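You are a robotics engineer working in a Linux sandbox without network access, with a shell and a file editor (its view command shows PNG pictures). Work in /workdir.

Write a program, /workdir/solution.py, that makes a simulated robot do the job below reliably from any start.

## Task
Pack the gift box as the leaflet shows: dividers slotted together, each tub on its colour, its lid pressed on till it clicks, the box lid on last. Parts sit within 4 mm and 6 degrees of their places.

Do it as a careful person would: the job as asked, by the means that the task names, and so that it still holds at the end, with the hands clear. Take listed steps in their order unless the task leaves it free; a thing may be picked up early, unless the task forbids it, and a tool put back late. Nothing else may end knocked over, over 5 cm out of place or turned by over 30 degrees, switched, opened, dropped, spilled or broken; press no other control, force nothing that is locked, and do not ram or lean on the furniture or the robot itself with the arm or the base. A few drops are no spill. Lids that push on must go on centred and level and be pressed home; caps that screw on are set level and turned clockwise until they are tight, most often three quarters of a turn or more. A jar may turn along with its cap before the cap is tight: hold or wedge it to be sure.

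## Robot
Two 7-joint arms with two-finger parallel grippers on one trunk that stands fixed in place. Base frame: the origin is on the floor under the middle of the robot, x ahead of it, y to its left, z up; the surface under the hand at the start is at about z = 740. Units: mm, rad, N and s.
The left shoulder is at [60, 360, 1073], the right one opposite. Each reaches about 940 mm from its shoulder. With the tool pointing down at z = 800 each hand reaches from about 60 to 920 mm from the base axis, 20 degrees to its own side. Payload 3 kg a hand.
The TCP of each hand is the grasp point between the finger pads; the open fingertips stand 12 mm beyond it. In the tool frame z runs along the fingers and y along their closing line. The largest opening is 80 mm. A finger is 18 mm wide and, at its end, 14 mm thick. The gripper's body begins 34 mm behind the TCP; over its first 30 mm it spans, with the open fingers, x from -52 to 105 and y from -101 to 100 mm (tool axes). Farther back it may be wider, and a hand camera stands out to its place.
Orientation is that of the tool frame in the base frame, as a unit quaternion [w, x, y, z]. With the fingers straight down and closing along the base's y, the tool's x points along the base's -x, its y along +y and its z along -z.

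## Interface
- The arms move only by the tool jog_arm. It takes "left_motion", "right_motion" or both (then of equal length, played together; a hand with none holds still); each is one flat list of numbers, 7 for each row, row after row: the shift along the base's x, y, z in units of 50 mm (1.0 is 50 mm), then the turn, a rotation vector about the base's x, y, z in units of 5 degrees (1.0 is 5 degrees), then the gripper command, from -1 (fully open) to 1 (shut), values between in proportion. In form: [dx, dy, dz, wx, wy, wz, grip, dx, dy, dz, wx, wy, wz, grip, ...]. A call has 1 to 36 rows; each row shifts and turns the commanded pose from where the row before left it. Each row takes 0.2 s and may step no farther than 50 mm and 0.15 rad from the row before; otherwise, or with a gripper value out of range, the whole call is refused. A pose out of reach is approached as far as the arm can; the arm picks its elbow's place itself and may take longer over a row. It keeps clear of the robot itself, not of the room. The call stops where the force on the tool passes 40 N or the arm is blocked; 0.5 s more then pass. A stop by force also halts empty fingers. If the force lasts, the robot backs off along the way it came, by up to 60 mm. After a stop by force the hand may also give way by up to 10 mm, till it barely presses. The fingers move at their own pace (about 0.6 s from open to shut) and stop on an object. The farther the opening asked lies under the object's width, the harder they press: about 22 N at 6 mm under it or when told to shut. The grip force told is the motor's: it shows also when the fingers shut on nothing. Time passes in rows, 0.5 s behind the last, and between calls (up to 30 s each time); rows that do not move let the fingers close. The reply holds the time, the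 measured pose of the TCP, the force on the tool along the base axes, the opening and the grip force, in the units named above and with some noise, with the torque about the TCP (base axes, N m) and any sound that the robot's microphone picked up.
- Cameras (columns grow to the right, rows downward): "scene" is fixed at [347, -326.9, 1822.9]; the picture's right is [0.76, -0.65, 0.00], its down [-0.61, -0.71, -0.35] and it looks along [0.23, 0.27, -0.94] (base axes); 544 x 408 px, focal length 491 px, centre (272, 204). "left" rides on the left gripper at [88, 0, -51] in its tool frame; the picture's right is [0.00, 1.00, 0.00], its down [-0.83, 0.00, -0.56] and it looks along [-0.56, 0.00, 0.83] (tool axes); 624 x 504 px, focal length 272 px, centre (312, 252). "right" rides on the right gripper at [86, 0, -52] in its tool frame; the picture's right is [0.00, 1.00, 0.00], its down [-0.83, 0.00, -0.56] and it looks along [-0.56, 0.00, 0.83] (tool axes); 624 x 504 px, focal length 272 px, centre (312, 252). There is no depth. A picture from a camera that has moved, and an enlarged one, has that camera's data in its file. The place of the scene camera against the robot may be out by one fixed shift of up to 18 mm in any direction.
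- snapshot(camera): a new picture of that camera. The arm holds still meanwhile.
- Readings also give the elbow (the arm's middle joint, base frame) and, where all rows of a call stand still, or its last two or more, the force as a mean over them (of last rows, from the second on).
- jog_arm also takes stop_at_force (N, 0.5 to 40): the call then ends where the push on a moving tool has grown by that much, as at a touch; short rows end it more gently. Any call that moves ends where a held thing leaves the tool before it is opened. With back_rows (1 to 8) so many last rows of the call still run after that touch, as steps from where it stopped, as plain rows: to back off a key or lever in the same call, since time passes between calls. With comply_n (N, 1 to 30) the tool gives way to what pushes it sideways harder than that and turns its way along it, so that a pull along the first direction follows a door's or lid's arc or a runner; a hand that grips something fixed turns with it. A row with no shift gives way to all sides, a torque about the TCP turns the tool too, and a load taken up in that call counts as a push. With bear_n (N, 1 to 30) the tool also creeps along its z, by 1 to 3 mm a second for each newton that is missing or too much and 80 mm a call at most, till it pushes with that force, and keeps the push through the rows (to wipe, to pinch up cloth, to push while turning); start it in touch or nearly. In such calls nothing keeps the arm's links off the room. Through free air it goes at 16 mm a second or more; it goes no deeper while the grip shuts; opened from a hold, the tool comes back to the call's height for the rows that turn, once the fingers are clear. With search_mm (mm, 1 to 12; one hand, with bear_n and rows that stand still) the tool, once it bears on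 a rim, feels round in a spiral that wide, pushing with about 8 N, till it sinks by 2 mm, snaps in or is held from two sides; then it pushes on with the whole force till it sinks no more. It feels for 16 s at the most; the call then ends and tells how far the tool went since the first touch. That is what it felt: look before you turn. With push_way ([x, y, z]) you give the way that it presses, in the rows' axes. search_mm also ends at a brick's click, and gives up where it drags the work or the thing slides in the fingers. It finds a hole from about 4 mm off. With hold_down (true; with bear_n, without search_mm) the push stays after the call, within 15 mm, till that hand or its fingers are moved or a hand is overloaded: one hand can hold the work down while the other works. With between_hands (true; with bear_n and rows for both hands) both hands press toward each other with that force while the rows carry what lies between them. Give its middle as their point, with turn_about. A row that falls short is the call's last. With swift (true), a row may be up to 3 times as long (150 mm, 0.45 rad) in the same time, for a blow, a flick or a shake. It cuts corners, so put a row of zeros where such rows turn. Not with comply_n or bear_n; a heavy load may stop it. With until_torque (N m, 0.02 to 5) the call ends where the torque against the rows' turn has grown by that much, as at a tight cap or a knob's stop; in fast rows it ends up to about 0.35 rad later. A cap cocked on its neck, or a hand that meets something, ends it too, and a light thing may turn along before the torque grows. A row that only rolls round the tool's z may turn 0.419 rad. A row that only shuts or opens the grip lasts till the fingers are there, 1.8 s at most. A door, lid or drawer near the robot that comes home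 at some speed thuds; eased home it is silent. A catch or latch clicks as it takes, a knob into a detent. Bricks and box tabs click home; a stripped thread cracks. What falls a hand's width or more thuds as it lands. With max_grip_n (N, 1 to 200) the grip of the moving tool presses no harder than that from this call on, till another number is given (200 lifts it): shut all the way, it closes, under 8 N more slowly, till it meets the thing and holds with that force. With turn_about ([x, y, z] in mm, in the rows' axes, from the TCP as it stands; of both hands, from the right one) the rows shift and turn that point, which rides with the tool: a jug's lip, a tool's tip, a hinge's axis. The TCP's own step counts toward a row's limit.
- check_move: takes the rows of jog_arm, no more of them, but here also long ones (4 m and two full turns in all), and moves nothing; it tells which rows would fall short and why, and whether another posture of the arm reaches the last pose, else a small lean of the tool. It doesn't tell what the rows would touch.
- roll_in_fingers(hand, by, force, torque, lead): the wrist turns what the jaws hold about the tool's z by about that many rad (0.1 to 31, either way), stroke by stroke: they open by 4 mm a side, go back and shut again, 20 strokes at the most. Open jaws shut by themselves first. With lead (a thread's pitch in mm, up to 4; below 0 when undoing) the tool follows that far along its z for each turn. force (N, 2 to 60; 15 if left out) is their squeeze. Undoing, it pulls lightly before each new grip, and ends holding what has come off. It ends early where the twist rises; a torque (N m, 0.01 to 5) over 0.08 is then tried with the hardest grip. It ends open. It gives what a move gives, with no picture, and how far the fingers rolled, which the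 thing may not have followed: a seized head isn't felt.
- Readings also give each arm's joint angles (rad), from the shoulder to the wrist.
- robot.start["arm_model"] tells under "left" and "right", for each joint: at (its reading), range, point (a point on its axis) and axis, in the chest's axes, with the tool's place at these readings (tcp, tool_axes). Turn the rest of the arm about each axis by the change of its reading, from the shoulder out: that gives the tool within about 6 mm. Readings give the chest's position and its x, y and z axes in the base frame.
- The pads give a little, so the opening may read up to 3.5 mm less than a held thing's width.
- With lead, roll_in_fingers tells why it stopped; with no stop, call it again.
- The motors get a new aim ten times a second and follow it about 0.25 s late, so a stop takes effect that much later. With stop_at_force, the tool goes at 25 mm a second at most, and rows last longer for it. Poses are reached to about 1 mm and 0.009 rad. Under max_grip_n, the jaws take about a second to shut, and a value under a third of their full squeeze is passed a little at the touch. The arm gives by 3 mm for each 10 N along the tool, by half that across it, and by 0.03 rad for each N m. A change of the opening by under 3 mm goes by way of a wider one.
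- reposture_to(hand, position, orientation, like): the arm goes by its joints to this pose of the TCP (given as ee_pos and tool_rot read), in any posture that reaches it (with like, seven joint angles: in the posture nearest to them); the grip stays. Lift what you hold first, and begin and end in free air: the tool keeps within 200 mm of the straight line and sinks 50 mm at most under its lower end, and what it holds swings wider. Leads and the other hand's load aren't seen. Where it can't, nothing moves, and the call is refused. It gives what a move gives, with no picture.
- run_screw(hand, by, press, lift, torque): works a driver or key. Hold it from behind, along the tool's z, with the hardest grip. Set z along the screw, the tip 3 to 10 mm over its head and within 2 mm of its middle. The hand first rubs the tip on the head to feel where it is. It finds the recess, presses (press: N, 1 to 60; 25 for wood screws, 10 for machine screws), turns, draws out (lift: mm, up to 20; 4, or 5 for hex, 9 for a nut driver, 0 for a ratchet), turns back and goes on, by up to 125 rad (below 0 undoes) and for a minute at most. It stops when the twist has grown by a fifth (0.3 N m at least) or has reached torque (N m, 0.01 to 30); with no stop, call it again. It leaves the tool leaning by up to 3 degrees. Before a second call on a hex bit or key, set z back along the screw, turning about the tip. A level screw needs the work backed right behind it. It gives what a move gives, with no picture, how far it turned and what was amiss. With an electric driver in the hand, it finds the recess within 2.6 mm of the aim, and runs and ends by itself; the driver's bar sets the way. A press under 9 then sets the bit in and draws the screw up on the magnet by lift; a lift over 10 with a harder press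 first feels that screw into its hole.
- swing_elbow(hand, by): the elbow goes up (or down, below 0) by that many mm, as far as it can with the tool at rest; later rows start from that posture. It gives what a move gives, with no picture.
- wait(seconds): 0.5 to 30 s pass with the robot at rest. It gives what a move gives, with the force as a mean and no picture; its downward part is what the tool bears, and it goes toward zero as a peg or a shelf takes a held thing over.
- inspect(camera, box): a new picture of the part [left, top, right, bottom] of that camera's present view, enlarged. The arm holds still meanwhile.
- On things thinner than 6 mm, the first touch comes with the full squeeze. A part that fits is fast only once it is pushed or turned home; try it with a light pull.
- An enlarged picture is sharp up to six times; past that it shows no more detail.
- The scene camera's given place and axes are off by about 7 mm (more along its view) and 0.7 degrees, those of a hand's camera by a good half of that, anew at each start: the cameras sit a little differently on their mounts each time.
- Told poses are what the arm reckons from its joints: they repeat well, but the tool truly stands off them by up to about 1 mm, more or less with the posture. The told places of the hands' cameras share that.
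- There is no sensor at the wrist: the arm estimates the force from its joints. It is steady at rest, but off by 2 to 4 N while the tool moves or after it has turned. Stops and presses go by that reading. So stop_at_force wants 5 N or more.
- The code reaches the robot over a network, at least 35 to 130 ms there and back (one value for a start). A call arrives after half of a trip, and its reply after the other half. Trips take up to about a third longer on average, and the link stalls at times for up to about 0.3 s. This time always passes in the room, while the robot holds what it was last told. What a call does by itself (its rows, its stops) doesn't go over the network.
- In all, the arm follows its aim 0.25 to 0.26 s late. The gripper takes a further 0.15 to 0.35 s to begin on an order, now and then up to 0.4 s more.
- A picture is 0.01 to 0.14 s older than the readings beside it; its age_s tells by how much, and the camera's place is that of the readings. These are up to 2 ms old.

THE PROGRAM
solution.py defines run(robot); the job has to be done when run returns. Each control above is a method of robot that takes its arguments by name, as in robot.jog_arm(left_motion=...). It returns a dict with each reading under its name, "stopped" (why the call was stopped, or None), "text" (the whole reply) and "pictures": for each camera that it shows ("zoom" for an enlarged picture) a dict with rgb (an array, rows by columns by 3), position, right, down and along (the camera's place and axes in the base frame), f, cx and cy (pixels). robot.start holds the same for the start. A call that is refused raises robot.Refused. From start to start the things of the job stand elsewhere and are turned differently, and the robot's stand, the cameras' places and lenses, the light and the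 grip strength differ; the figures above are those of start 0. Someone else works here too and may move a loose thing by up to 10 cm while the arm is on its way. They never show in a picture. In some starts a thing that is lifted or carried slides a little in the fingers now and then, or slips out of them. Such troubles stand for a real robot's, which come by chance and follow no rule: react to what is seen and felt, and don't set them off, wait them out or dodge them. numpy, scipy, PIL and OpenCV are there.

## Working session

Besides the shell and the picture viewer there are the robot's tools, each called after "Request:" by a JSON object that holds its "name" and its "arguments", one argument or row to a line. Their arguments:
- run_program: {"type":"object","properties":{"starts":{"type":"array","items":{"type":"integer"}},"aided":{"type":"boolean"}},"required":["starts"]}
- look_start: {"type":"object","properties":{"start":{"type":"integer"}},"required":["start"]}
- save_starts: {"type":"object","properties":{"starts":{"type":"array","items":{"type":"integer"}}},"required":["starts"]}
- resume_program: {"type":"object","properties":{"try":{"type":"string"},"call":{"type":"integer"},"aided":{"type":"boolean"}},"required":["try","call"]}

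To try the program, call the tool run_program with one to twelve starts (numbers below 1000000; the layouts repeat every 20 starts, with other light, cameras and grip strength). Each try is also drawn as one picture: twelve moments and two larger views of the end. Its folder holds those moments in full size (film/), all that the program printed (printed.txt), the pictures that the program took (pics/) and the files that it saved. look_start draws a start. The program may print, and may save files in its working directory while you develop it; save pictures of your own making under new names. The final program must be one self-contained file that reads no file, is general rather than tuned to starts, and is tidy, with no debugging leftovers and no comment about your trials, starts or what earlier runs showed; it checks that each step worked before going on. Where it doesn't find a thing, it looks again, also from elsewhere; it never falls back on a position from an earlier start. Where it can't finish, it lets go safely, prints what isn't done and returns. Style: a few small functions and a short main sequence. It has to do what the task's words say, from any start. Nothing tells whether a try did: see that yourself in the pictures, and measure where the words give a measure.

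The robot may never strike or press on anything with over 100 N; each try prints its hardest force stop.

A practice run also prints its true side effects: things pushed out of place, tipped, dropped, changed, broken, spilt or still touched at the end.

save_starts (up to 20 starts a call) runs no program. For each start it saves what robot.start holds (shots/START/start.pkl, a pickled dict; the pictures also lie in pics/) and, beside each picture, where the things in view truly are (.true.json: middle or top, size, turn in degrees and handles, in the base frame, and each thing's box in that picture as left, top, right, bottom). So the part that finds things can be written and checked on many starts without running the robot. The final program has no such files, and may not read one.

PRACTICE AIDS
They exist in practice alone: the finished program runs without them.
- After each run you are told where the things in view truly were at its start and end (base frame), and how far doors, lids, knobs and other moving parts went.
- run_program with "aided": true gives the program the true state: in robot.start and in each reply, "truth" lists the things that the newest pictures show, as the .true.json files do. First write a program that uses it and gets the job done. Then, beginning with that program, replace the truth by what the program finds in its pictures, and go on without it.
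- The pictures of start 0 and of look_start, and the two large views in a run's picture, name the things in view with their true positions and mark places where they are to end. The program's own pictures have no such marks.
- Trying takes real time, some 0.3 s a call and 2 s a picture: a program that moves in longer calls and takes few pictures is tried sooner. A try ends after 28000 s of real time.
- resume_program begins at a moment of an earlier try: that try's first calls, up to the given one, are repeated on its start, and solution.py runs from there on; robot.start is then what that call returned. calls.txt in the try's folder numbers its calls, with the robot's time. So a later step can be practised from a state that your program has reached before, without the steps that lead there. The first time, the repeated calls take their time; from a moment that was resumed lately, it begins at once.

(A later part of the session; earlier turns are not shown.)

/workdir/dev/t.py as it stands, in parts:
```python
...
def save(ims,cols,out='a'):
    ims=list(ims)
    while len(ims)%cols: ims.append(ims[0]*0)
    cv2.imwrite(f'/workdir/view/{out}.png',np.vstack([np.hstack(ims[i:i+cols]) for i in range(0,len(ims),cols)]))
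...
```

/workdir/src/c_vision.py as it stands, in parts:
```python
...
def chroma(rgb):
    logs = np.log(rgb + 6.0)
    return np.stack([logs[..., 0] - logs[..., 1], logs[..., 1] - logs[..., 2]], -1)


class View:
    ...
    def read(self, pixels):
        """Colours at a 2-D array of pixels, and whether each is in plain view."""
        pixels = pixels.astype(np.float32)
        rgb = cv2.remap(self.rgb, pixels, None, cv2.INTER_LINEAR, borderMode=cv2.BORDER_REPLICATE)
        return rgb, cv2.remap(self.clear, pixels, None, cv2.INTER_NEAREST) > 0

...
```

```bash
cd /workdir && ls -la . src dev runs && cat src/a_geometry.py src/b_parts.py src/c_vision.py
```

```text
.:
total 40
drwxr-xr-x  9 agent agent 4096 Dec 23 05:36 .
drwxr-xr-x 22 root  root  4096 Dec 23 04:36 ..
drwxr-xr-x  2 agent agent 4096 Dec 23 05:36 dev
drwxr-xr-x  2 agent agent 4096 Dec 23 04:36 pics
drwxr-xr-x 14 agent agent 4096 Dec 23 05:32 runs
drwxr-xr-x 22 agent agent 4096 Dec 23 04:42 shots
-rw-r--r--  1 agent agent 3289 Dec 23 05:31 solution.py
drwxr-xr-x  2 agent agent 4096 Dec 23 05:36 src
drwxr-xr-x  3 agent agent 4096 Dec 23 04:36 start0
drwxr-xr-x  2 agent agent 4096 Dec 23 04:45 view

dev:
total 141756
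drwxr-xr-x 2 agent agent     4096 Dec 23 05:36 .
drwxr-xr-x 9 agent agent     4096 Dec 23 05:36 ..
-rw-r--r-- 1 agent agent     1712 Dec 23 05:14 base.py
-rw-r--r-- 1 agent agent     2664 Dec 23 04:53 cal0.py
-rw-r--r-- 1 agent agent 56964055 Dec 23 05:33 data.pkl
-rw-r--r-- 1 agent agent 29261478 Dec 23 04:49 geo.pkl
-rw-r--r-- 1 agent agent      740 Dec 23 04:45 m.py
-rw-r--r-- 1 agent agent      232 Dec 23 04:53 m_left.npy
-rw-r--r-- 1 agent agent     1817 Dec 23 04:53 meas.py
-rw-r--r-- 1 agent agent      477 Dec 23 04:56 meas2.py
-rw-r--r-- 1 agent agent 58866163 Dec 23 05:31 mech2.pkl
-rw-r--r-- 1 agent agent      464 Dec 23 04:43 mont.py
-rw-r--r-- 1 agent agent     1461 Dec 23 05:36 mounts.pkl
-rw-r--r-- 1 agent agent      745 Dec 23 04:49 mp.py
-rw-r--r-- 1 agent agent      990 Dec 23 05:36 t.py
-rw-r--r-- 1 agent agent     1439 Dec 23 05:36 t1.py
-rw-r--r-- 1 agent agent     1527 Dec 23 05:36 t2.py

runs:
total 56
drwxr-xr-x 14 agent agent 4096 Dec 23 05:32 .
drwxr-xr-x  9 agent agent 4096 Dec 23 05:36 ..
drwxr-xr-x  4 agent agent 4096 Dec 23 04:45 002_start0
drwxr-xr-x  4 agent agent 4096 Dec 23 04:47 003_start0
drwxr-xr-x  4 agent agent 4096 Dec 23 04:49 004_start0
drwxr-xr-x  4 agent agent 4096 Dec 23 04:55 005_start0
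drwxr-xr-x  4 agent agent 4096 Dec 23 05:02 006_start0
drwxr-xr-x  4 agent agent 4096 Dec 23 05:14 007_start0
drwxr-xr-x  4 agent agent 4096 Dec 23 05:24 008_start0
drwxr-xr-x  4 agent agent 4096 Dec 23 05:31 009_start0
drwxr-xr-x  4 agent agent 4096 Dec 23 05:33 010_start0
drwxr-xr-x  4 agent agent 4096 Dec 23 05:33 010_start1
drwxr-xr-x  4 agent agent 4096 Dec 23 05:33 010_start2
drwxr-xr-x  4 agent agent 4096 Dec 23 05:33 010_start3

src:
total 24
drwxr-xr-x 2 agent agent 4096 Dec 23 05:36 .
drwxr-xr-x 9 agent agent 4096 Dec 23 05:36 ..
-rw-r--r-- 1 agent agent 1479 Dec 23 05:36 a_geometry.py
-rw-r--r-- 1 agent agent 2196 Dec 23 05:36 b_parts.py
-rw-r--r-- 1 agent agent 7464 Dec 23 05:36 c_vision.py
"""Packs the gift box: dividers, tubs, tub lids and the box lid, in the leaflet's order.

Every part is found in the hand cameras' pictures by fitting its outline.  A pose is a 4x4
matrix in the base frame; lengths are in mm and angles in degrees.
"""
from dataclasses import dataclass, replace

import cv2
import numpy as np
from scipy.ndimage import gaussian_filter1d
from scipy.optimize import least_squares, linear_sum_assignment
from scipy.spatial.transform import Rotation

# ---------------------------------------------------------------- poses

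TABLE = 740.0


def shift(x=0.0, y=0.0, z=0.0):
    pose = np.eye(4)
    pose[:3, 3] = x, y, z
    return pose


def turn(x=0.0, y=0.0, z=0.0):
    pose = np.eye(4)
    pose[:3, :3] = Rotation.from_rotvec([x, y, z], degrees=True).as_matrix()
    return pose


def step(six):
    return shift(*six[:3]) @ turn(*six[3:])


def apply(pose, points):
    return np.asarray(points, float) @ pose[:3, :3].T + pose[:3, 3]


def where(pose):
    return pose[:3, 3]


def heading(pose):
    return np.degrees(np.arctan2(pose[1, 0], pose[0, 0]))


def tilt(pose):
    return np.degrees(np.arccos(np.clip(pose[2, 2], -1, 1)))


def gap(a, b):
    """Level distance between two poses."""
    return np.linalg.norm(where(a)[:2] - where(b)[:2])


def tool_at(point, yaw=0.0, pitch=0.0):
    """Fingers down; the camera looks towards yaw, more steeply the greater the pitch."""
    return shift(*point) @ turn(z=yaw) @ turn(y=180 + pitch)


# ---------------------------------------------------------------- the parts

# Colours are (log red/green, log green/blue), which shade hardly changes.
WOOD, RED, GOLD, STEEL = (0.27, 0.36), (1.35, -0.35), (0.22, 0.90), (-0.03, -0.05)
TUB_COLOURS = {"pistachio": (-0.75, 0.65), "walnut": (-0.70, -0.40), "almond": (0.80, 0.40),
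               "date": (0.45, -0.95), "cashew": (0.04, 0.14), "raisin": (0.17, 1.55)}
FLOOR = 4.0                 # height of the box floor, and of the trays' floors
CELLS = [(x, y) for y in (-68.5, 0.0, 68.5) for x in (34.3, -34.3)]


def ring(radius, z, x=0.0, y=0.0):
    angles = np.linspace(0, 2 * np.pi, 48, endpoint=False)
    return np.c_[x + radius * np.cos(angles), y + radius * np.sin(angles), np.full(48, z)]


def block(x, y, z):
    return np.array([(a, b, c) for a in x for b in y for c in z], float)


@dataclass(frozen=True, eq=False)
class Shape:
    """A thing as convex pieces (corner points, colour); its origin is under its middle."""
    name: str
    pieces: tuple
    band: float = 0.0       # if hollow: how far the colour reaches in from the outline
    round: bool = False

    @property
    def points(self):
        return self.pieces[0][0]

    @property
    def height(self):
        return self.points[:, 2].max()


def tub_shape(name):
    body = np.vstack([ring(26, 0.5), ring(26, 33.5), ring(23.5, 42)])
    return Shape(name + " tub", ((body, TUB_COLOURS[name]),), band=9, round=True)


def divider_shape(name, length):
    return Shape(name + " divider", ((block((-length / 2, length / 2), (-1, 1), (0, 26)), GOLD),))


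BOX = Shape("box", ((block((-71, 71), (-105, 105), (FLOOR, 30)), RED),), band=5)
BOX_LID = Shape("box lid", ((block((-76, 76), (-110, 110), (0, 38)), RED),))
LONG, SHORT = divider_shape("long", 202), divider_shape("short", 134)
TUBS = {name: tub_shape(name) for name in TUB_COLOURS}
LID = Shape("tub lid", ((np.vstack([ring(27, 0), ring(27, 10.3), ring(26, 11.3)]), GOLD),
                        (ring(20.5, 11), STEEL)), band=7, round=True)
TRAY = Shape("tray", ((np.vstack([ring(14, z, x, y) for x in (-73.5, 73.5) for y in (-108.5, 108.5)
                                  for z in (2, 12)]), STEEL),))


# ---------------------------------------------------------------- seeing


def chroma(rgb):
    logs = np.log(rgb + 6.0)
    return np.stack([logs[..., 0] - logs[..., 1], logs[..., 1] - logs[..., 2]], -1)


class View:
    """A picture with its camera's pose and a mask of what the robot's own hand hides."""

    def __init__(self, picture, mount, cast=0.0):
        self.told = shift(*picture["position"])
        axes = np.c_[picture["right"], picture["down"], picture["along"]]
        self.told[:3, :3] = Rotation.from_matrix(axes).as_matrix()
        self.camera = self.told @ mount
        self.f, self.centre = picture["f"], np.array([picture["cx"], picture["cy"]]) - 0.5
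        self.rgb = cv2.GaussianBlur(picture["rgb"].astype(np.float32), (0, 0), 0.7)
        self.cast = cast
        self.clear = np.ones(self.rgb.shape[:2], np.float32)

    def project(self, points):
        local = (points - where(self.camera)) @ self.camera[:3, :3]
        return self.centre + self.f * local[..., :2] / np.maximum(local[..., 2:], 1.0)

    def hide(self, points):
        hull = cv2.convexHull(np.clip(self.project(points), -9000, 9000).astype(np.int32))
        cv2.fillConvexPoly(self.clear, hull, 0.0)

    def read(self, pixels):
        """Colours at a 2-D array of pixels, and whether each is in plain view."""
        pixels = pixels.astype(np.float32)
        rgb = cv2.remap(self.rgb, pixels, None, cv2.INTER_LINEAR, borderMode=cv2.BORDER_REPLICATE)
        return rgb, cv2.remap(self.clear, pixels, None, cv2.INTER_NEAREST) > 0

    def colours(self, points):
        rgb, seen = self.read(self.project(points))
        return chroma(rgb) - self.cast, seen

    def scale(self, pose):
        """Pixels to a millimetre at this pose."""
        return self.f / max((where(pose) - where(self.camera)) @ self.camera[:3, 2], 20.0)


def outline(view, pose, corners):
    """Points on a convex piece's outline (its own frame), with the outward normals in the picture."""
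    pixels = view.project(apply(pose, corners))
    first = cv2.convexHull(pixels.astype(np.float32), returnPoints=False)[:, 0]
    second = np.roll(first, -1)
    along = pixels[second] - pixels[first]
    length = np.linalg.norm(along, axis=1)
    counts = np.maximum(1, np.round(120 * length ** 0.6 / np.sum(length ** 0.6))).astype(int)
    side = np.repeat(np.arange(len(first)), counts)
    share = np.concatenate([(np.arange(n) + 0.5) / n for n in counts])[:, None]
    normals = np.c_[along[:, 1], -along[:, 0]] / np.maximum(length, 1e-6)[:, None]
    return corners[first][side] * (1 - share) + corners[second][side] * share, normals[side]


def edges(view, pose, piece, reach):
    """Looks up to reach pixels across a piece's outline for the edge where its colour ends."""
    points, normals = outline(view, pose, piece[0])
    offsets = np.arange(-reach - 4, reach + 4.1, 0.5)
    pixels = view.project(apply(pose, points))[:, None] + offsets[:, None] * normals[:, None]
    rgb, seen = view.read(pixels)
    unlike = gaussian_filter1d(np.linalg.norm(chroma(rgb) - view.cast - piece[1], axis=2), 1.5, axis=1)
    rise = (unlike[:, 12:] - unlike[:, :-12]) / (0.25 + unlike[:, :-12])
    slope = np.linalg.norm(gaussian_filter1d(rgb, 1.2, axis=1, order=1), axis=2)[:, 6:-6]
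    slope /= 20 + gaussian_filter1d(rgb.mean(2), 6, axis=1)[:, 6:-6]
    strength = slope * np.clip(rise + 0.1, 0, 1)
    best = 1 + np.argmax((strength * np.exp(-0.7 * (offsets[6:-6] / reach) ** 2))[:, 1:-1], axis=1)
    rows = np.arange(len(best))
    before, peak, after = (strength[rows, best + i] for i in (-1, 0, 1))
    nudge = np.clip((after - before) / np.maximum(2 * peak - before - after, 1e-6) / 4, -0.25, 0.25)
    found = pixels[rows, best + 6] + nudge[:, None] * normals
    weight = np.clip(peak / 0.02, 0, 1) * (peak >= np.maximum(before, after))
    visible = seen[rows, best + 2] & seen[rows, best + 10]
    return points[visible], normals[visible], found[visible], weight[visible], len(points)


def fit(view, shape, pose, freedom, doubt=8.0):
    """Refines a pose, good to doubt mm, by the shape's edges.

    freedom: how far it may be off along and about its own axes.  Returns the pose and its
    match, the share of the outline that lies on edges."""
    start, six, freedom = pose, np.zeros(6), np.maximum(freedom, 1e-4)
    for reach in np.geomspace(max(doubt * view.scale(pose), 3), 3, 6).round():
        measured = [edges(view, pose, piece, reach) for piece in shape.pieces]
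        points, normals, found, weight = (np.concatenate(m) for m in list(zip(*measured))[:4])
        if len(points) < 12:
            return start, 0.0

        def misses(six):
            return np.sum((view.project(apply(start @ step(six), points)) - found) * normals, 1)

        for softness in (reach / 2, reach / 3, reach / 4):
            miss = misses(six)
            slopes = np.stack([(misses(six + d) - miss) / 0.01 for d in 0.01 * np.eye(6)], 1) * freedom
            trust = weight / (1 + (miss / softness) ** 2) ** 2 / softness ** 2 / 4
            six -= freedom * np.linalg.solve(slopes.T * trust @ slopes + np.eye(6),
                                             slopes.T * trust @ miss + six / freedom)
        pose = start @ step(six)
    slack = 1.0 + 0.3 * view.scale(pose)
    expected = max(len(points), 0.5 * sum(m[4] for m in measured))
    return pose, float(np.sum(weight * (np.abs(misses(six)) < slack)) / expected)


def stencil(shape, yaw, cell):
    """Seen from above: positive where the shape's colour is, negative where it is not."""
    outer = apply(turn(z=yaw), shape.points)[:, 1::-1] / cell
    half = int(np.linalg.norm(outer, axis=1).max() + 24 / cell)
    inside = np.zeros((2 * half + 1,) * 2, np.uint8)
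    cv2.fillConvexPoly(inside, cv2.convexHull(np.round(outer + half).astype(np.int32)), 1)
    depth = cell * (cv2.distanceTransform(inside, cv2.DIST_L2, 5) - cv2.distanceTransform(1 - inside, cv2.DIST_L2, 5))
    coloured = (depth > -3) & (depth <= (shape.band or 25))
    plain = (depth < -9) & (depth > -20)
    if shape.band and not shape.name.endswith(" tub"):
        plain |= (depth > shape.band + 5) & (depth < shape.band + 25)
    return (coloured / coloured.sum() - plain / plain.sum()).astype(np.float32)


def candidates(view, shape, level, region, yaws, count):
    """The poses within a region (x0, x1, y0, y1) where the shape's colour best fills its stencil."""
    cell, border = 2.0, np.abs(shape.points[:, :2]).max() + 30
    xs, ys = np.arange(region[0] - border, region[1] + border, cell), np.arange(region[2] - border, region[3] + border, cell)
    grid = np.stack(np.meshgrid(xs, ys, [level + 0.6 * shape.height], indexing="ij"), -1)[:, :, 0]
    colours, seen = view.colours(grid)
    colour = np.array(shape.pieces[0][1])
    width = 0.55 * min(np.linalg.norm(colour - WOOD), 1.0)
    likeness = (np.exp(-np.sum((colours - colour) ** 2, 2) / width ** 2) * seen).astype(np.float32)
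    scores = np.stack([cv2.filter2D(likeness, -1, stencil(shape, yaw, cell)) for yaw in yaws])
    edge = int(border / cell)
    best, found = scores.max(0)[edge:-edge, edge:-edge].copy(), []
    for _ in range(count):
        i, j = np.unravel_index(best.argmax(), best.shape)
        if best[i, j] < 0.02:
            break
        yaw = yaws[scores[:, i + edge, j + edge].argmax()]
        found.append(shift(xs[i + edge], ys[j + edge], level) @ turn(z=yaw))
        cv2.circle(best, (int(j), int(i)), 10, -1.0, -1)
    return found
```

```bash
cd /workdir && cat dev/t.py dev/t1.py dev/t2.py dev/base.py dev/mp.py dev/m.py
```

```text
import glob,pickle,sys,time
exec(''.join(open(f).read() for f in sorted(glob.glob('/workdir/src/*.py')) if f.split('/')[-1][0] in LOAD))
np.set_printoptions(precision=2,suppress=True,linewidth=170)
def draw(view,items,out=None,sc=1.5):
    im=cv2.resize((255*(view.rgb[...,::-1]/255)**.7*(0.6+0.4*view.clear[...,None])).astype(np.uint8),None,fx=sc,fy=sc,interpolation=cv2.INTER_CUBIC)
    for shape,pose in items:
        for pc in shape.pieces:
            p,n=outline(view,pose,pc[0])
            for u in view.project(apply(pose,p)):
                if np.abs(u).max()<5000: cv2.circle(im,tuple(int(x) for x in ((u+.5)*sc-.5)*16),12,(0,255,0),-1,cv2.LINE_AA,4)
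    return np.ascontiguousarray(im[::-1,::-1])
def save(ims,cols,out='a'):
    ims=list(ims)
    while len(ims)%cols: ims.append(ims[0]*0)
    cv2.imwrite(f'/workdir/view/{out}.png',np.vstack([np.hstack(ims[i:i+cols]) for i in range(0,len(ims),cols)]))
def truth(c,name):
    return [t for t in c['truth'] if t['name']==name]
LOAD='abc'; exec(open('/workdir/dev/t.py').read())
P=pickle.load(open('dev/data.pkl','rb'))
order=['pistachio','walnut','almond','date','cashew','raisin']
SP=Shape('spots',BOX.pieces+tuple((ring(27,FLOOR,*c),TUB_COLOURS[n]) for c,n in zip(CELLS,order)))
ims=[];M={}
for s in range(4):
  for h in('left','right'):
    views=[];poses=[]
    for k in ['s'+h[0]]+[f'{h}box{i}' for i in range(3)]:
        c=P[f'{k}_{s}']; v=View(c,np.eye(4)); t0=time.time()
        cs=candidates(v,BOX,TABLE,(400,800,-250,200),np.arange(-30,31,5),2)
        p,m=fit(v,BOX,cs[0],[10,10,8,0.5,.5,5],12)
        p,m2=fit(v,SP,p,[10,10,8,1,1,5],6)
        #print(s,k,where(cs[0]),where(p),round(heading(p),1),round(m,2),round(m2,2),round(time.time()-t0,2))
        if m2>.5 and k[0]!='s': views.append(v);poses.append(p)
    pts=np.vstack([BOX.points,[(*c,FLOOR) for c in CELLS]])
    for free in (1,0):
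        def res(x):
            box=shift(x[6],x[7],TABLE+free*x[9])@turn(z=x[8]); r=[]
            for v,p in zip(views,poses):
                r.append(v.project(apply(v.told@np.linalg.inv(v.told@step(x[:6]))@box,pts))-v.project(apply(p,pts)))
            return np.ravel(r)
        r=least_squares(res,np.r_[np.zeros(6),where(poses[0])[:2],0,0])
        print(s,h,len(views),r.x,'rms',np.sqrt(np.mean(r.fun**2)).round(2),truth(c,'gift box')[0]['centre'],truth(c,'gift box')[0]['yaw']+90)
    M[s,h]=step(r.x[:6])
pickle.dump(M,open('dev/mounts.pkl','wb'))
LOAD='abc'; exec(open('/workdir/dev/t.py').read())
P=pickle.load(open('dev/data.pkl','rb')); M=pickle.load(open('dev/mounts.pkl','rb'))
order=['pistachio','walnut','almond','date','cashew','raisin']
SP=Shape('spots',BOX.pieces+tuple((ring(27,FLOOR,*c),TUB_COLOURS[n]) for c,n in zip(CELLS,order)))
obs=[];x0=[0,0,0,0,0,0,0,0]
for s in range(4):
  for h in('left','right'):
    for k in ['s'+h[0]]+[f'{h}box{i}' for i in range(3)]:
        c=P[f'{k}_{s}']; v=View(c,M[s,h]); t=truth(P[f'{h}box0_{s}'],'gift box')[0]
        p0=shift(*t['centre'][:2],740)@turn(z=t['yaw']+90)
        p,m=fit(v,SP,p0,[3,3,3,1,1,1],3)
        E=[edges(v,p,pc,3) for pc in SP.pieces]
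        obs.append((s*2+(h=='right'),View(c,np.eye(4)),E,M[s,h]))
    x0+=[0]*6+[*where(p0)[:2],heading(p0)]
def res(x,part=False):
    r=[]
    for i,v,E,m in obs:
        q=x[8+9*i:17+9*i]; v.camera=v.told@m@step(q[:6]); box=shift(q[6],q[7],740)@turn(z=q[8])
        for j,(p,n,f,w,_) in enumerate(E):
            p=p.copy()
            if j==0:
                p[:,0]*=1+x[0]/71; p[:,1]*=1+x[1]/105; p[:,2]+=x[2]+(x[3]-x[2])*(p[:,2]-4)/26
            else:
                c=np.array(CELLS[j-1]); p[:,:2]=(p[:,:2]-c)*(1+x[7]/27)+c+np.sign(c)*x[4:6]; p[:,2]+=x[6]
            r.append(w*np.sum((v.project(apply(box,p))-f)*n,1))
    return np.concatenate(r)
r=least_squares(res,np.array(x0,float),loss='cauchy',f_scale=.3,diff_step=None,x_scale='jac',max_nfev=15)
print('hx hy zlo zhi px py zdisc r',r.x[:8],np.median(np.abs(r.fun)))
print(r.x[8:].reshape(-1,9))
import numpy as np, pickle, time
from scipy.spatial.transform import Rotation as Rot
DOWN=np.diag([-1.,1,-1])
def qR(q): return Rot.from_quat([q[1],q[2],q[3],q[0]]).as_matrix()
def ori(yaw=0,pitch=0,roll=0):
    return Rot.from_euler('z',yaw,degrees=True).as_matrix()@Rot.from_euler('y',pitch,degrees=True).as_matrix()@Rot.from_euler('x',roll,degrees=True).as_matrix()@DOWN
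class B:
    def __init__(s,robot):
        s.r=robot; s.last=robot.start; s.g={'left':-1,'right':-1}; s.n=0
    def pose(s,h): return np.array(s.last[h+'_ee_pos']),qR(s.last[h+'_tool_rot'])
    def move(s,h,p=None,R=None,g=None,step=45,hold=0,**kw):
        p0,R0=s.pose(h)
        p=p0 if p is None else np.array(p,float); R=R0 if R is None else R
        if g is not None: s.g[h]=g
        d=p-p0; w=Rot.from_matrix(R@R0.T).as_rotvec()
        n=int(max(1,np.ceil(np.linalg.norm(d)/step),np.ceil(np.linalg.norm(w)/0.14)))
        rows=[list(d/n/50)+list(np.degrees(w)/n/5)+[s.g[h]]]*n+[[0]*6+[s.g[h]]]*hold
        for i in range(0,len(rows),36):
            s.last=s.r.jog_arm(**{h+'_motion':[float(x) for r in rows[i:i+36] for x in r]},**kw)
            if s.last['stopped']: break
        print(h,'->',np.round(p,1),'got',s.last[h+'_ee_pos'],'F',s.last[h+'_contact_force'],'w',s.last[h+'_gripper_width'],(s.last['stopped'] or '')[28:70])
        return s.last
def proj(c,P):
    d=np.asarray(P,float)-c['position']; z=d@c['along']
    return np.stack([c['cx']+c['f']*(d@c['right'])/z,c['cy']+c['f']*(d@c['down'])/z],-1)
def zoom(robot,h,c,P,k):
    u,v=proj(c,P); w,hh=624/k,504/k
    l=int(np.clip(u-w/2,0,624-w)); t=int(np.clip(v-hh/2,0,504-hh))
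    return robot.inspect(camera=h,box=[l,t,int(l+w),int(t+hh)])['pictures']['zoom']
import sys,cv2,numpy as np,pickle
# usage: mp.py pkl out cols scale names
P=pickle.load(open(sys.argv[1],'rb')); out=sys.argv[2]; cols=int(sys.argv[3]); sc=float(sys.argv[4])
ims=[]
for f in sys.argv[5:]:
    im=P[f]['rgb'][::-1,::-1,::-1].copy()
    im=(255*(im/255.)**0.7).astype(np.uint8)
    im=cv2.resize(im,None,fx=sc,fy=sc,interpolation=cv2.INTER_CUBIC if sc>1 else cv2.INTER_AREA)
    cv2.putText(im,f,(3,14),0,0.5,(0,255,255),1)
    ims.append(im)
H=max(i.shape[0] for i in ims);W=max(i.shape[1] for i in ims)
ims=[cv2.copyMakeBorder(i,0,H-i.shape[0],0,W-i.shape[1],0) for i in ims]
while len(ims)%cols: ims.append(ims[0]*0)
cv2.imwrite('/workdir/view/'+out+'.png',np.vstack([np.hstack(ims[i:i+cols]) for i in range(0,len(ims),cols)]))
import sys,cv2,numpy as np
# usage: m.py out cols scale [r] files
out=sys.argv[1]; cols=int(sys.argv[2]); sc=float(sys.argv[3]); fs=sys.argv[4:]
rot=False
if fs[0]=='r': rot=True; fs=fs[1:]
ims=[]
for f in fs:
    im=cv2.imread(f)
    if rot: im=im[::-1,::-1].copy()
    im=cv2.resize(im,None,fx=sc,fy=sc,interpolation=cv2.INTER_CUBIC if sc>1 else cv2.INTER_AREA)
    cv2.putText(im,f.split('/')[-1][:-4],(3,14),0,0.5,(0,255,255),1)
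    ims.append(im)
H=max(i.shape[0] for i in ims);W=max(i.shape[1] for i in ims)
ims=[cv2.copyMakeBorder(i,0,H-i.shape[0],0,W-i.shape[1],0) for i in ims]
while len(ims)%cols: ims.append(ims[0]*0)
cv2.imwrite('/workdir/view/'+out+'.png',np.vstack([np.hstack(ims[i:i+cols]) for i in range(0,len(ims),cols)]))
```

View /workdir/start0/pics/000_scene.png

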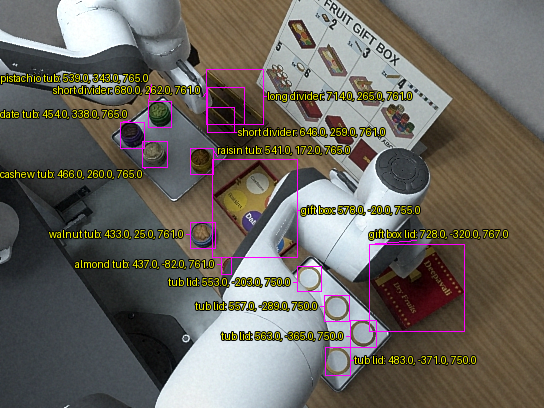

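```bash
cd /workdir && python dev/mp.py dev/data.pkl a 3 0.8 sl_1 sr_1 rack_1 rack_hover_1 cashew_1 lid_1 blid_1 leftbox0_1 leftbox1_1 && cat solution.py && python - <<'E'
import pickle
P=pickle.load(open('/workdir/dev/data.pkl','rb'))
for t in P['sl_1']['truth']: print(t)
print(P['sl_1'].keys())
E
```

```text
import numpy as np, pickle, time
from scipy.spatial.transform import Rotation as Rot
DOWN=np.diag([-1.,1,-1])
def qR(q): return Rot.from_quat([q[1],q[2],q[3],q[0]]).as_matrix()
def ori(yaw=0,pitch=0,roll=0):
    return Rot.from_euler('z',yaw,degrees=True).as_matrix()@Rot.from_euler('y',pitch,degrees=True).as_matrix()@Rot.from_euler('x',roll,degrees=True).as_matrix()@DOWN
class B:
    def __init__(s,robot):
        s.r=robot; s.last=robot.start; s.g={'left':-1,'right':-1}; s.n=0
    def pose(s,h): return np.array(s.last[h+'_ee_pos']),qR(s.last[h+'_tool_rot'])
    def move(s,h,p=None,R=None,g=None,step=45,hold=0,**kw):
        p0,R0=s.pose(h)
        p=p0 if p is None else np.array(p,float); R=R0 if R is None else R
        if g is not None: s.g[h]=g
        d=p-p0; w=Rot.from_matrix(R@R0.T).as_rotvec()
        n=int(max(1,np.ceil(np.linalg.norm(d)/step),np.ceil(np.linalg.norm(w)/0.14)))
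        rows=[list(d/n/50)+list(np.degrees(w)/n/5)+[s.g[h]]]*n+[[0]*6+[s.g[h]]]*hold
        for i in range(0,len(rows),36):
            s.last=s.r.jog_arm(**{h+'_motion':[float(x) for r in rows[i:i+36] for x in r]},**kw)
            if s.last['stopped']: break
        print(h,'->',np.round(p,1),'got',s.last[h+'_ee_pos'],'F',s.last[h+'_contact_force'],'w',s.last[h+'_gripper_width'],(s.last['stopped'] or '')[28:70])
        return s.last
def proj(c,P):
    d=np.asarray(P,float)-c['position']; z=d@c['along']
    return np.stack([c['cx']+c['f']*(d@c['right'])/z,c['cy']+c['f']*(d@c['down'])/z],-1)
def zoom(robot,h,c,P,k):
    u,v=proj(c,P); w,hh=624/k,504/k
    l=int(np.clip(u-w/2,0,624-w)); t=int(np.clip(v-hh/2,0,504-hh))
    return robot.inspect(camera=h,box=[l,t,int(l+w),int(t+hh)])['pictures']['zoom']
def run(robot):
    b=B(robot); P={}
    import builtins; builtins.print=lambda *a:None
    def snap(h,name):
        r=robot.snapshot(camera=h); c=r['pictures'][h]; c['read']={k:v for k,v in b.last.items() if k not in('pictures','text')}; c['truth']=r.get('truth'); c['hand']=h; P[name]=c; return c
    def zm(h,c,pt,k,name):
        z=zoom(robot,h,c,pt,k); z['read']=c['read']; z['truth']=c['truth']; z['hand']=h; P[name]=z
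    def go(h,p,R=None,**k): b.move(h,p,R,hold=2,**k)
    T=robot.start['truth']
    def tr(n): return np.array([t for t in T if t['name']==n][0]['centre'])*[1,1,0]
    go('right',[590,-380,1060],ori(0,25)); go('left',[590,240,1060],ori(0,25))
    c=snap('right','sr'); T=T+c['truth']; c=snap('left','sl'); T=T+c['truth']
    box=tr('gift box')
    for h,s in (('left',1),('right',-1)):
        for i,(d,yaw,pi) in enumerate([((-40,0,900),0,5),((20,20*s,900),-90*s,15),((-30,0,940),-45*s,-5)]):
            go(h,box+d,ori(yaw,pi)); c=snap(h,f'{h}box{i}')
        go(h,[500,300*s,950],ori(0,0))
    r=tr('short divider')
    go('left',r+[-70,10,880],ori(0,0)); snap('left','rack')
    go('left',r+[0,60,840],ori(-90,0),g=.5); snap('left','rack_hover')
    go('left',r+[-150,0,900],ori(-45,0),g=-1)
    for n in ('cashew','raisin','almond'):
        go('left',tr(n+' tub')+[0,0,850],ori(-45,0)); snap('left',n)
    go('left',[500,300,950],ori(0,0))
    l=tr('tub lid')
    go('right',l+[0,0,830],ori(45,0),g=-.6); snap('right','lid')
    go('right',tr('gift box lid')+[-20,0,920],ori(90,0)); snap('right','blid')
    pickle.dump(P,open('data.pkl','wb'))
{'name': 'gift box', 'centre': [557.0, -15.0, 755.0], 'size': [210.0, 142.0, 30.0], 'yaw': -84.0, 'tilt': 0, 'foot_top_z': [740.0, 770.0]}
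{'name': 'long divider', 'centre': [713.0, 262.0, 761.0], 'size': [202.0, 2.0, 26.0], 'yaw': -89.0, 'tilt': 0, 'foot_top_z': [748.0, 774.0]}
{'name': 'short divider', 'centre': [679.0, 261.0, 761.0], 'size': [134.0, 2.0, 26.0], 'yaw': -89.0, 'tilt': 0, 'foot_top_z': [748.0, 774.0]}
{'name': 'short divider', 'centre': [645.0, 261.0, 761.0], 'size': [134.0, 2.0, 26.0], 'yaw': -89.0, 'tilt': 0, 'foot_top_z': [748.0, 774.0]}
{'name': 'cashew tub', 'centre': [473.0, 250.0, 765.0], 'size': [52.0, 52.0, 42.0], 'yaw': -90.0, 'tilt': 0, 'foot_top_z': [744.0, 786.0]}
{'name': 'almond tub', 'centre': [422.0, 5.0, 761.0], 'size': [52.0, 52.0, 42.0], 'yaw': -49.0, 'tilt': 0, 'foot_top_z': [740.0, 782.0]}
{'name': 'pistachio tub', 'centre': [553.0, 326.0, 765.0], 'size': [52.0, 52.0, 42.0], 'yaw': -50.0, 'tilt': 0, 'foot_top_z': [744.0, 786.0]}
{'name': 'raisin tub', 'centre': [500.0, 165.0, 765.0], 'size': [52.0, 52.0, 42.0], 'yaw': 176.0, 'tilt': 0, 'foot_top_z': [744.0, 786.0]}
{'name': 'date tub', 'centre': [553.0, 250.0, 765.0], 'size': [52.0, 52.0, 42.0], 'yaw': -10.0, 'tilt': 0, 'foot_top_z': [744.0, 786.0]}
{'name': 'walnut tub', 'centre': [451.0, 401.0, 761.0], 'size': [52.0, 52.0, 42.0], 'yaw': -73.0, 'tilt': 0, 'foot_top_z': [740.0, 782.0]}
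{'name': 'gift box lid', 'centre': [705.0, -320.0, 767.0], 'size': [220.0, 152.0, 55.0], 'yaw': -90.0, 'tilt': 0, 'foot_top_z': [740.0, 795.0]}
{'name': 'tub lid', 'centre': [552.0, -213.0, 750.0], 'size': [54.0, 54.0, 11.0], 'yaw': 90.0, 'tilt': 0, 'foot_top_z': [744.0, 755.0]}
{'name': 'tub lid', 'centre': [552.0, -289.0, 750.0], 'size': [54.0, 54.0, 11.0], 'yaw': 90.0, 'tilt': 0, 'foot_top_z': [744.0, 755.0]}
{'name': 'tub lid', 'centre': [552.0, -365.0, 750.0], 'size': [54.0, 54.0, 11.0], 'yaw': 90.0, 'tilt': 0, 'foot_top_z': [744.0, 755.0]}
{'name': 'tub lid', 'centre': [472.0, -214.0, 750.0], 'size': [54.0, 54.0, 11.0], 'yaw': 90.0, 'tilt': 0, 'foot_top_z': [744.0, 755.0]}
{'name': 'tub lid', 'centre': [472.0, -290.0, 750.0], 'size': [54.0, 54.0, 11.0], 'yaw': 90.0, 'tilt': 0, 'foot_top_z': [744.0, 755.0]}
dict_keys(['position', 'right', 'down', 'along', 'f', 'cx', 'cy', 'age_s', 'rgb', 'read', 'truth', 'hand'])
```

View /workdir/view/a.png

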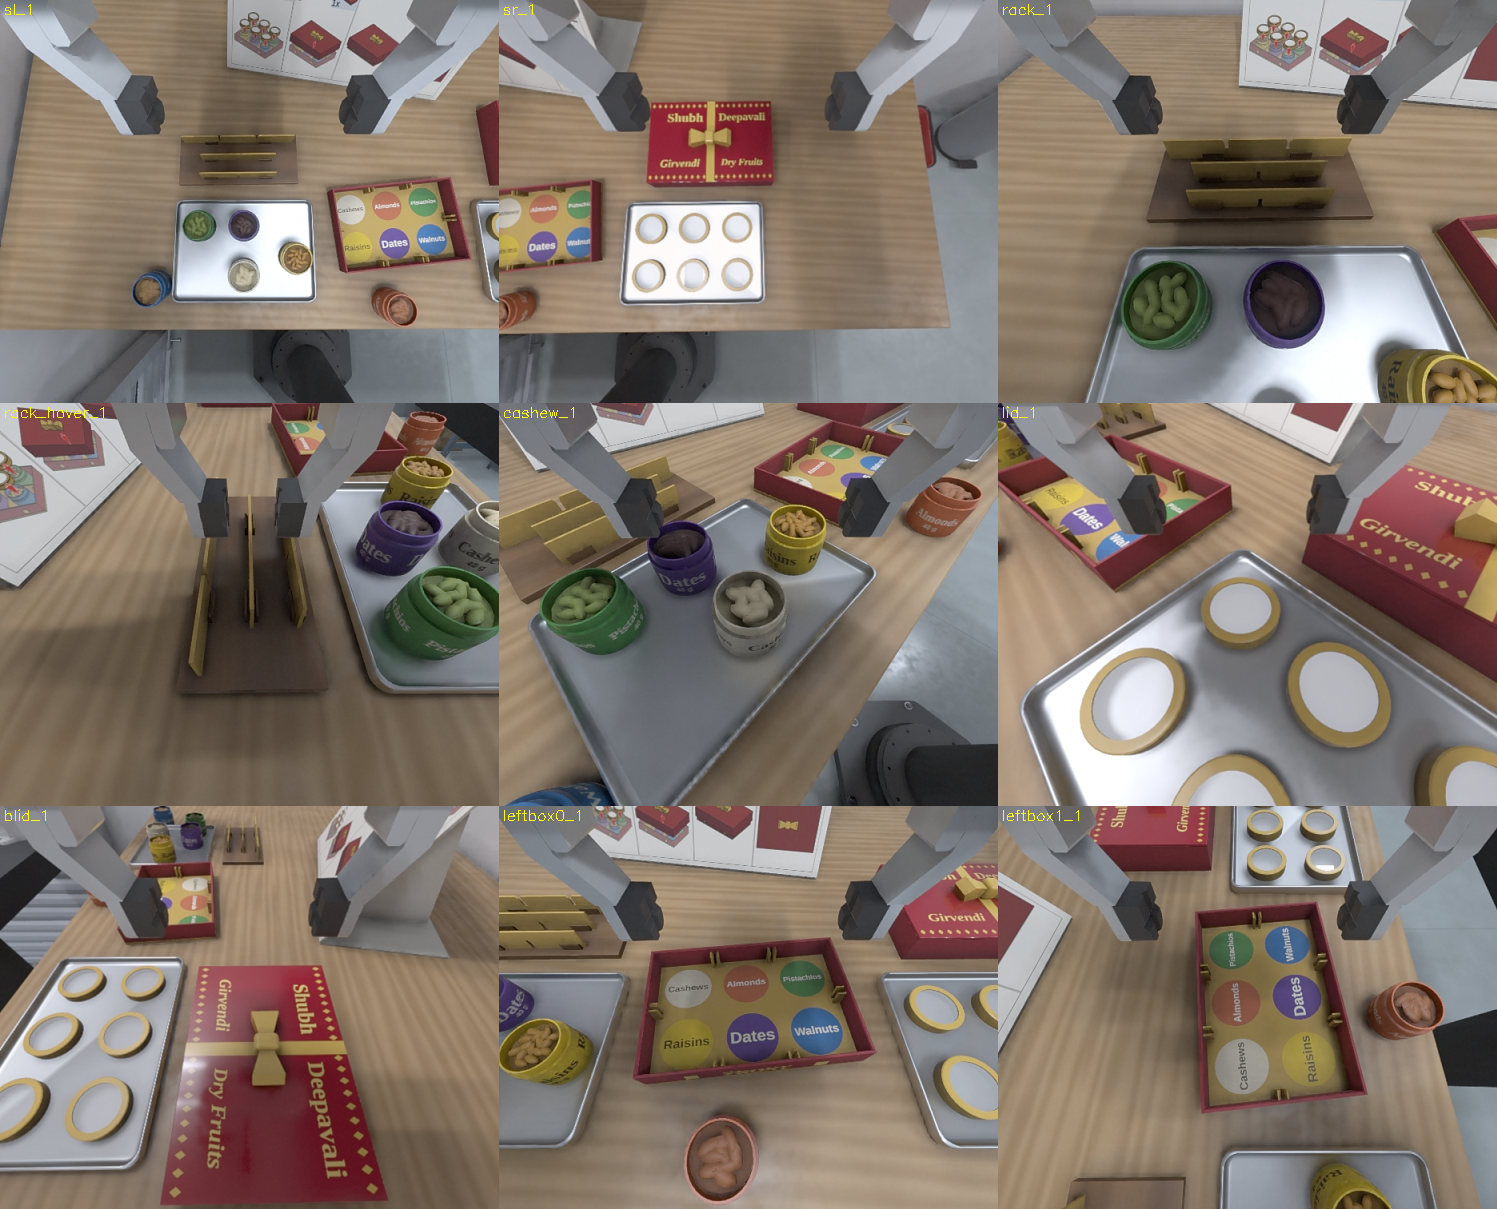

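```bash
cd /workdir && cat > dev/t3.py <<'E'
LOAD='abc'; exec(open('/workdir/dev/t.py').read())
ims=[]
for s in range(20):
    S=pickle.load(open(f'shots/{s}/start.pkl','rb'))
    row=[]
    for h in('left','right'):
        c=S['pictures'][h]; rgb=c['rgb'].astype(np.float32); ch=chroma(cv2.GaussianBlur(rgb,(0,0),2))
        m=(np.linalg.norm(ch-WOOD,axis=2)<.2)
        w=np.median(ch[m],0)
        m=(np.linalg.norm(ch-w,axis=2)<.12); w=np.median(ch[m],0)
        fing=np.vstack([ch[440:480,30:70].reshape(-1,2),ch[440:480,554:594].reshape(-1,2)])
        row+=[w,m.mean().round(2),np.median(rgb[m],0),np.median(fing,0)]
    print(s,*row)
    ims.append(cv2.resize(S['pictures']['left']['rgb'][::-1,::-1,::-1],None,fx=.5,fy=.5))
save(ims,5)
E
python dev/t3.py
```

```text
0 [0.17 0.28] 0.4 [134. 111.  82.] [-0.04 -0.03] [0.17 0.31] 0.35 [91. 76. 54.] [-0.01  0.03]
1 [0.18 0.26] 0.44 [117.  96.  73.] [-0.06 -0.08] [0.22 0.27] 0.44 [137. 109.  82.] [-0.03 -0.05]
2 [0.18 0.28] 0.42 [105.  87.  65.] [-0.04 -0.04] [0.15 0.27] 0.35 [110.  94.  70.] [-0.07 -0.05]
3 [0.23 0.39] 0.39 [139. 108.  71.] [-0.02  0.04] [0.25 0.4 ] 0.3 [141. 107.  69.] [-0.    0.05]
4 [0.25 0.34] 0.44 [119.  92.  64.] [0.04 0.04] [0.24 0.34] 0.37 [122.  94.  65.] [0.   0.02]
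5 [0.21 0.34] 0.47 [155. 125.  87.] [-0.03 -0.01] [0.25 0.38] 0.37 [136. 105.  70.] [0.01 0.04]
6 [0.21 0.27] 0.38 [151. 120.  89.] [-0.03 -0.06] [0.13 0.25] 0.39 [135. 117.  90.] [-0.07 -0.06]
7 [0.18 0.3 ] 0.35 [126. 104.  76.] [-0.06 -0.04] [0.25 0.32] 0.31 [129.  99.  70.] [-0.01 -0.03]
8 [0.14 0.27] 0.43 [137. 118.  89.] [-0.09 -0.05] [0.17 0.26] 0.37 [143. 118.  89.] [-0.05 -0.04]
9 [0.22 0.29] 0.38 [132. 104.  77.] [-0.03 -0.05] [0.19 0.28] 0.42 [113.  92.  68.] [-0.02 -0.02]
10 [0.19 0.29] 0.38 [149. 123.  91.] [-0.02 -0.03] [0.19 0.29] 0.39 [122. 100.  73.] [-0.06 -0.05]
11 [0.14 0.21] 0.41 [122. 105.  84.] [-0.09 -0.11] [0.22 0.29] 0.34 [142. 112.  82.] [-0.02 -0.04]
12 [0.24 0.28] 0.36 [133. 103.  76.] [ 0.02 -0.03] [0.24 0.27] 0.36 [121.  94.  69.] [ 0.03 -0.01]
13 [0.27 0.37] 0.43 [123.  93.  62.] [0.04 0.05] [0.22 0.31] 0.37 [112.  89.  64.] [0. 0.]
14 [0.24 0.29] 0.42 [123.  96.  70.] [ 0.01 -0.03] [0.14 0.25] 0.32 [128. 111.  84.] [-0.08 -0.05]
15 [0.17 0.24] 0.43 [99. 83. 63.] [-0.04 -0.06] [0.19 0.26] 0.32 [116.  95.  72.] [-0.05 -0.07]
16 [0.2  0.32] 0.48 [116.  94.  66.] [-0.01  0.02] [0.2  0.32] 0.37 [136. 110.  78.] [0.02 0.03]
17 [0.24 0.36] 0.4 [146. 114.  77.] [0.04 0.05] [0.33 0.42] 0.41 [134.  94.  60.] [0.09 0.09]
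18 [0.23 0.29] 0.46 [139. 109.  80.] [0.03 0.  ] [0.17 0.27] 0.44 [91. 76. 57.] [-0.08 -0.06]
19 [0.18 0.28] 0.33 [142. 118.  88.] [-0.02 -0.03] [0.21 0.3 ] 0.33 [128. 103.  74.] [-0.04 -0.03]
```

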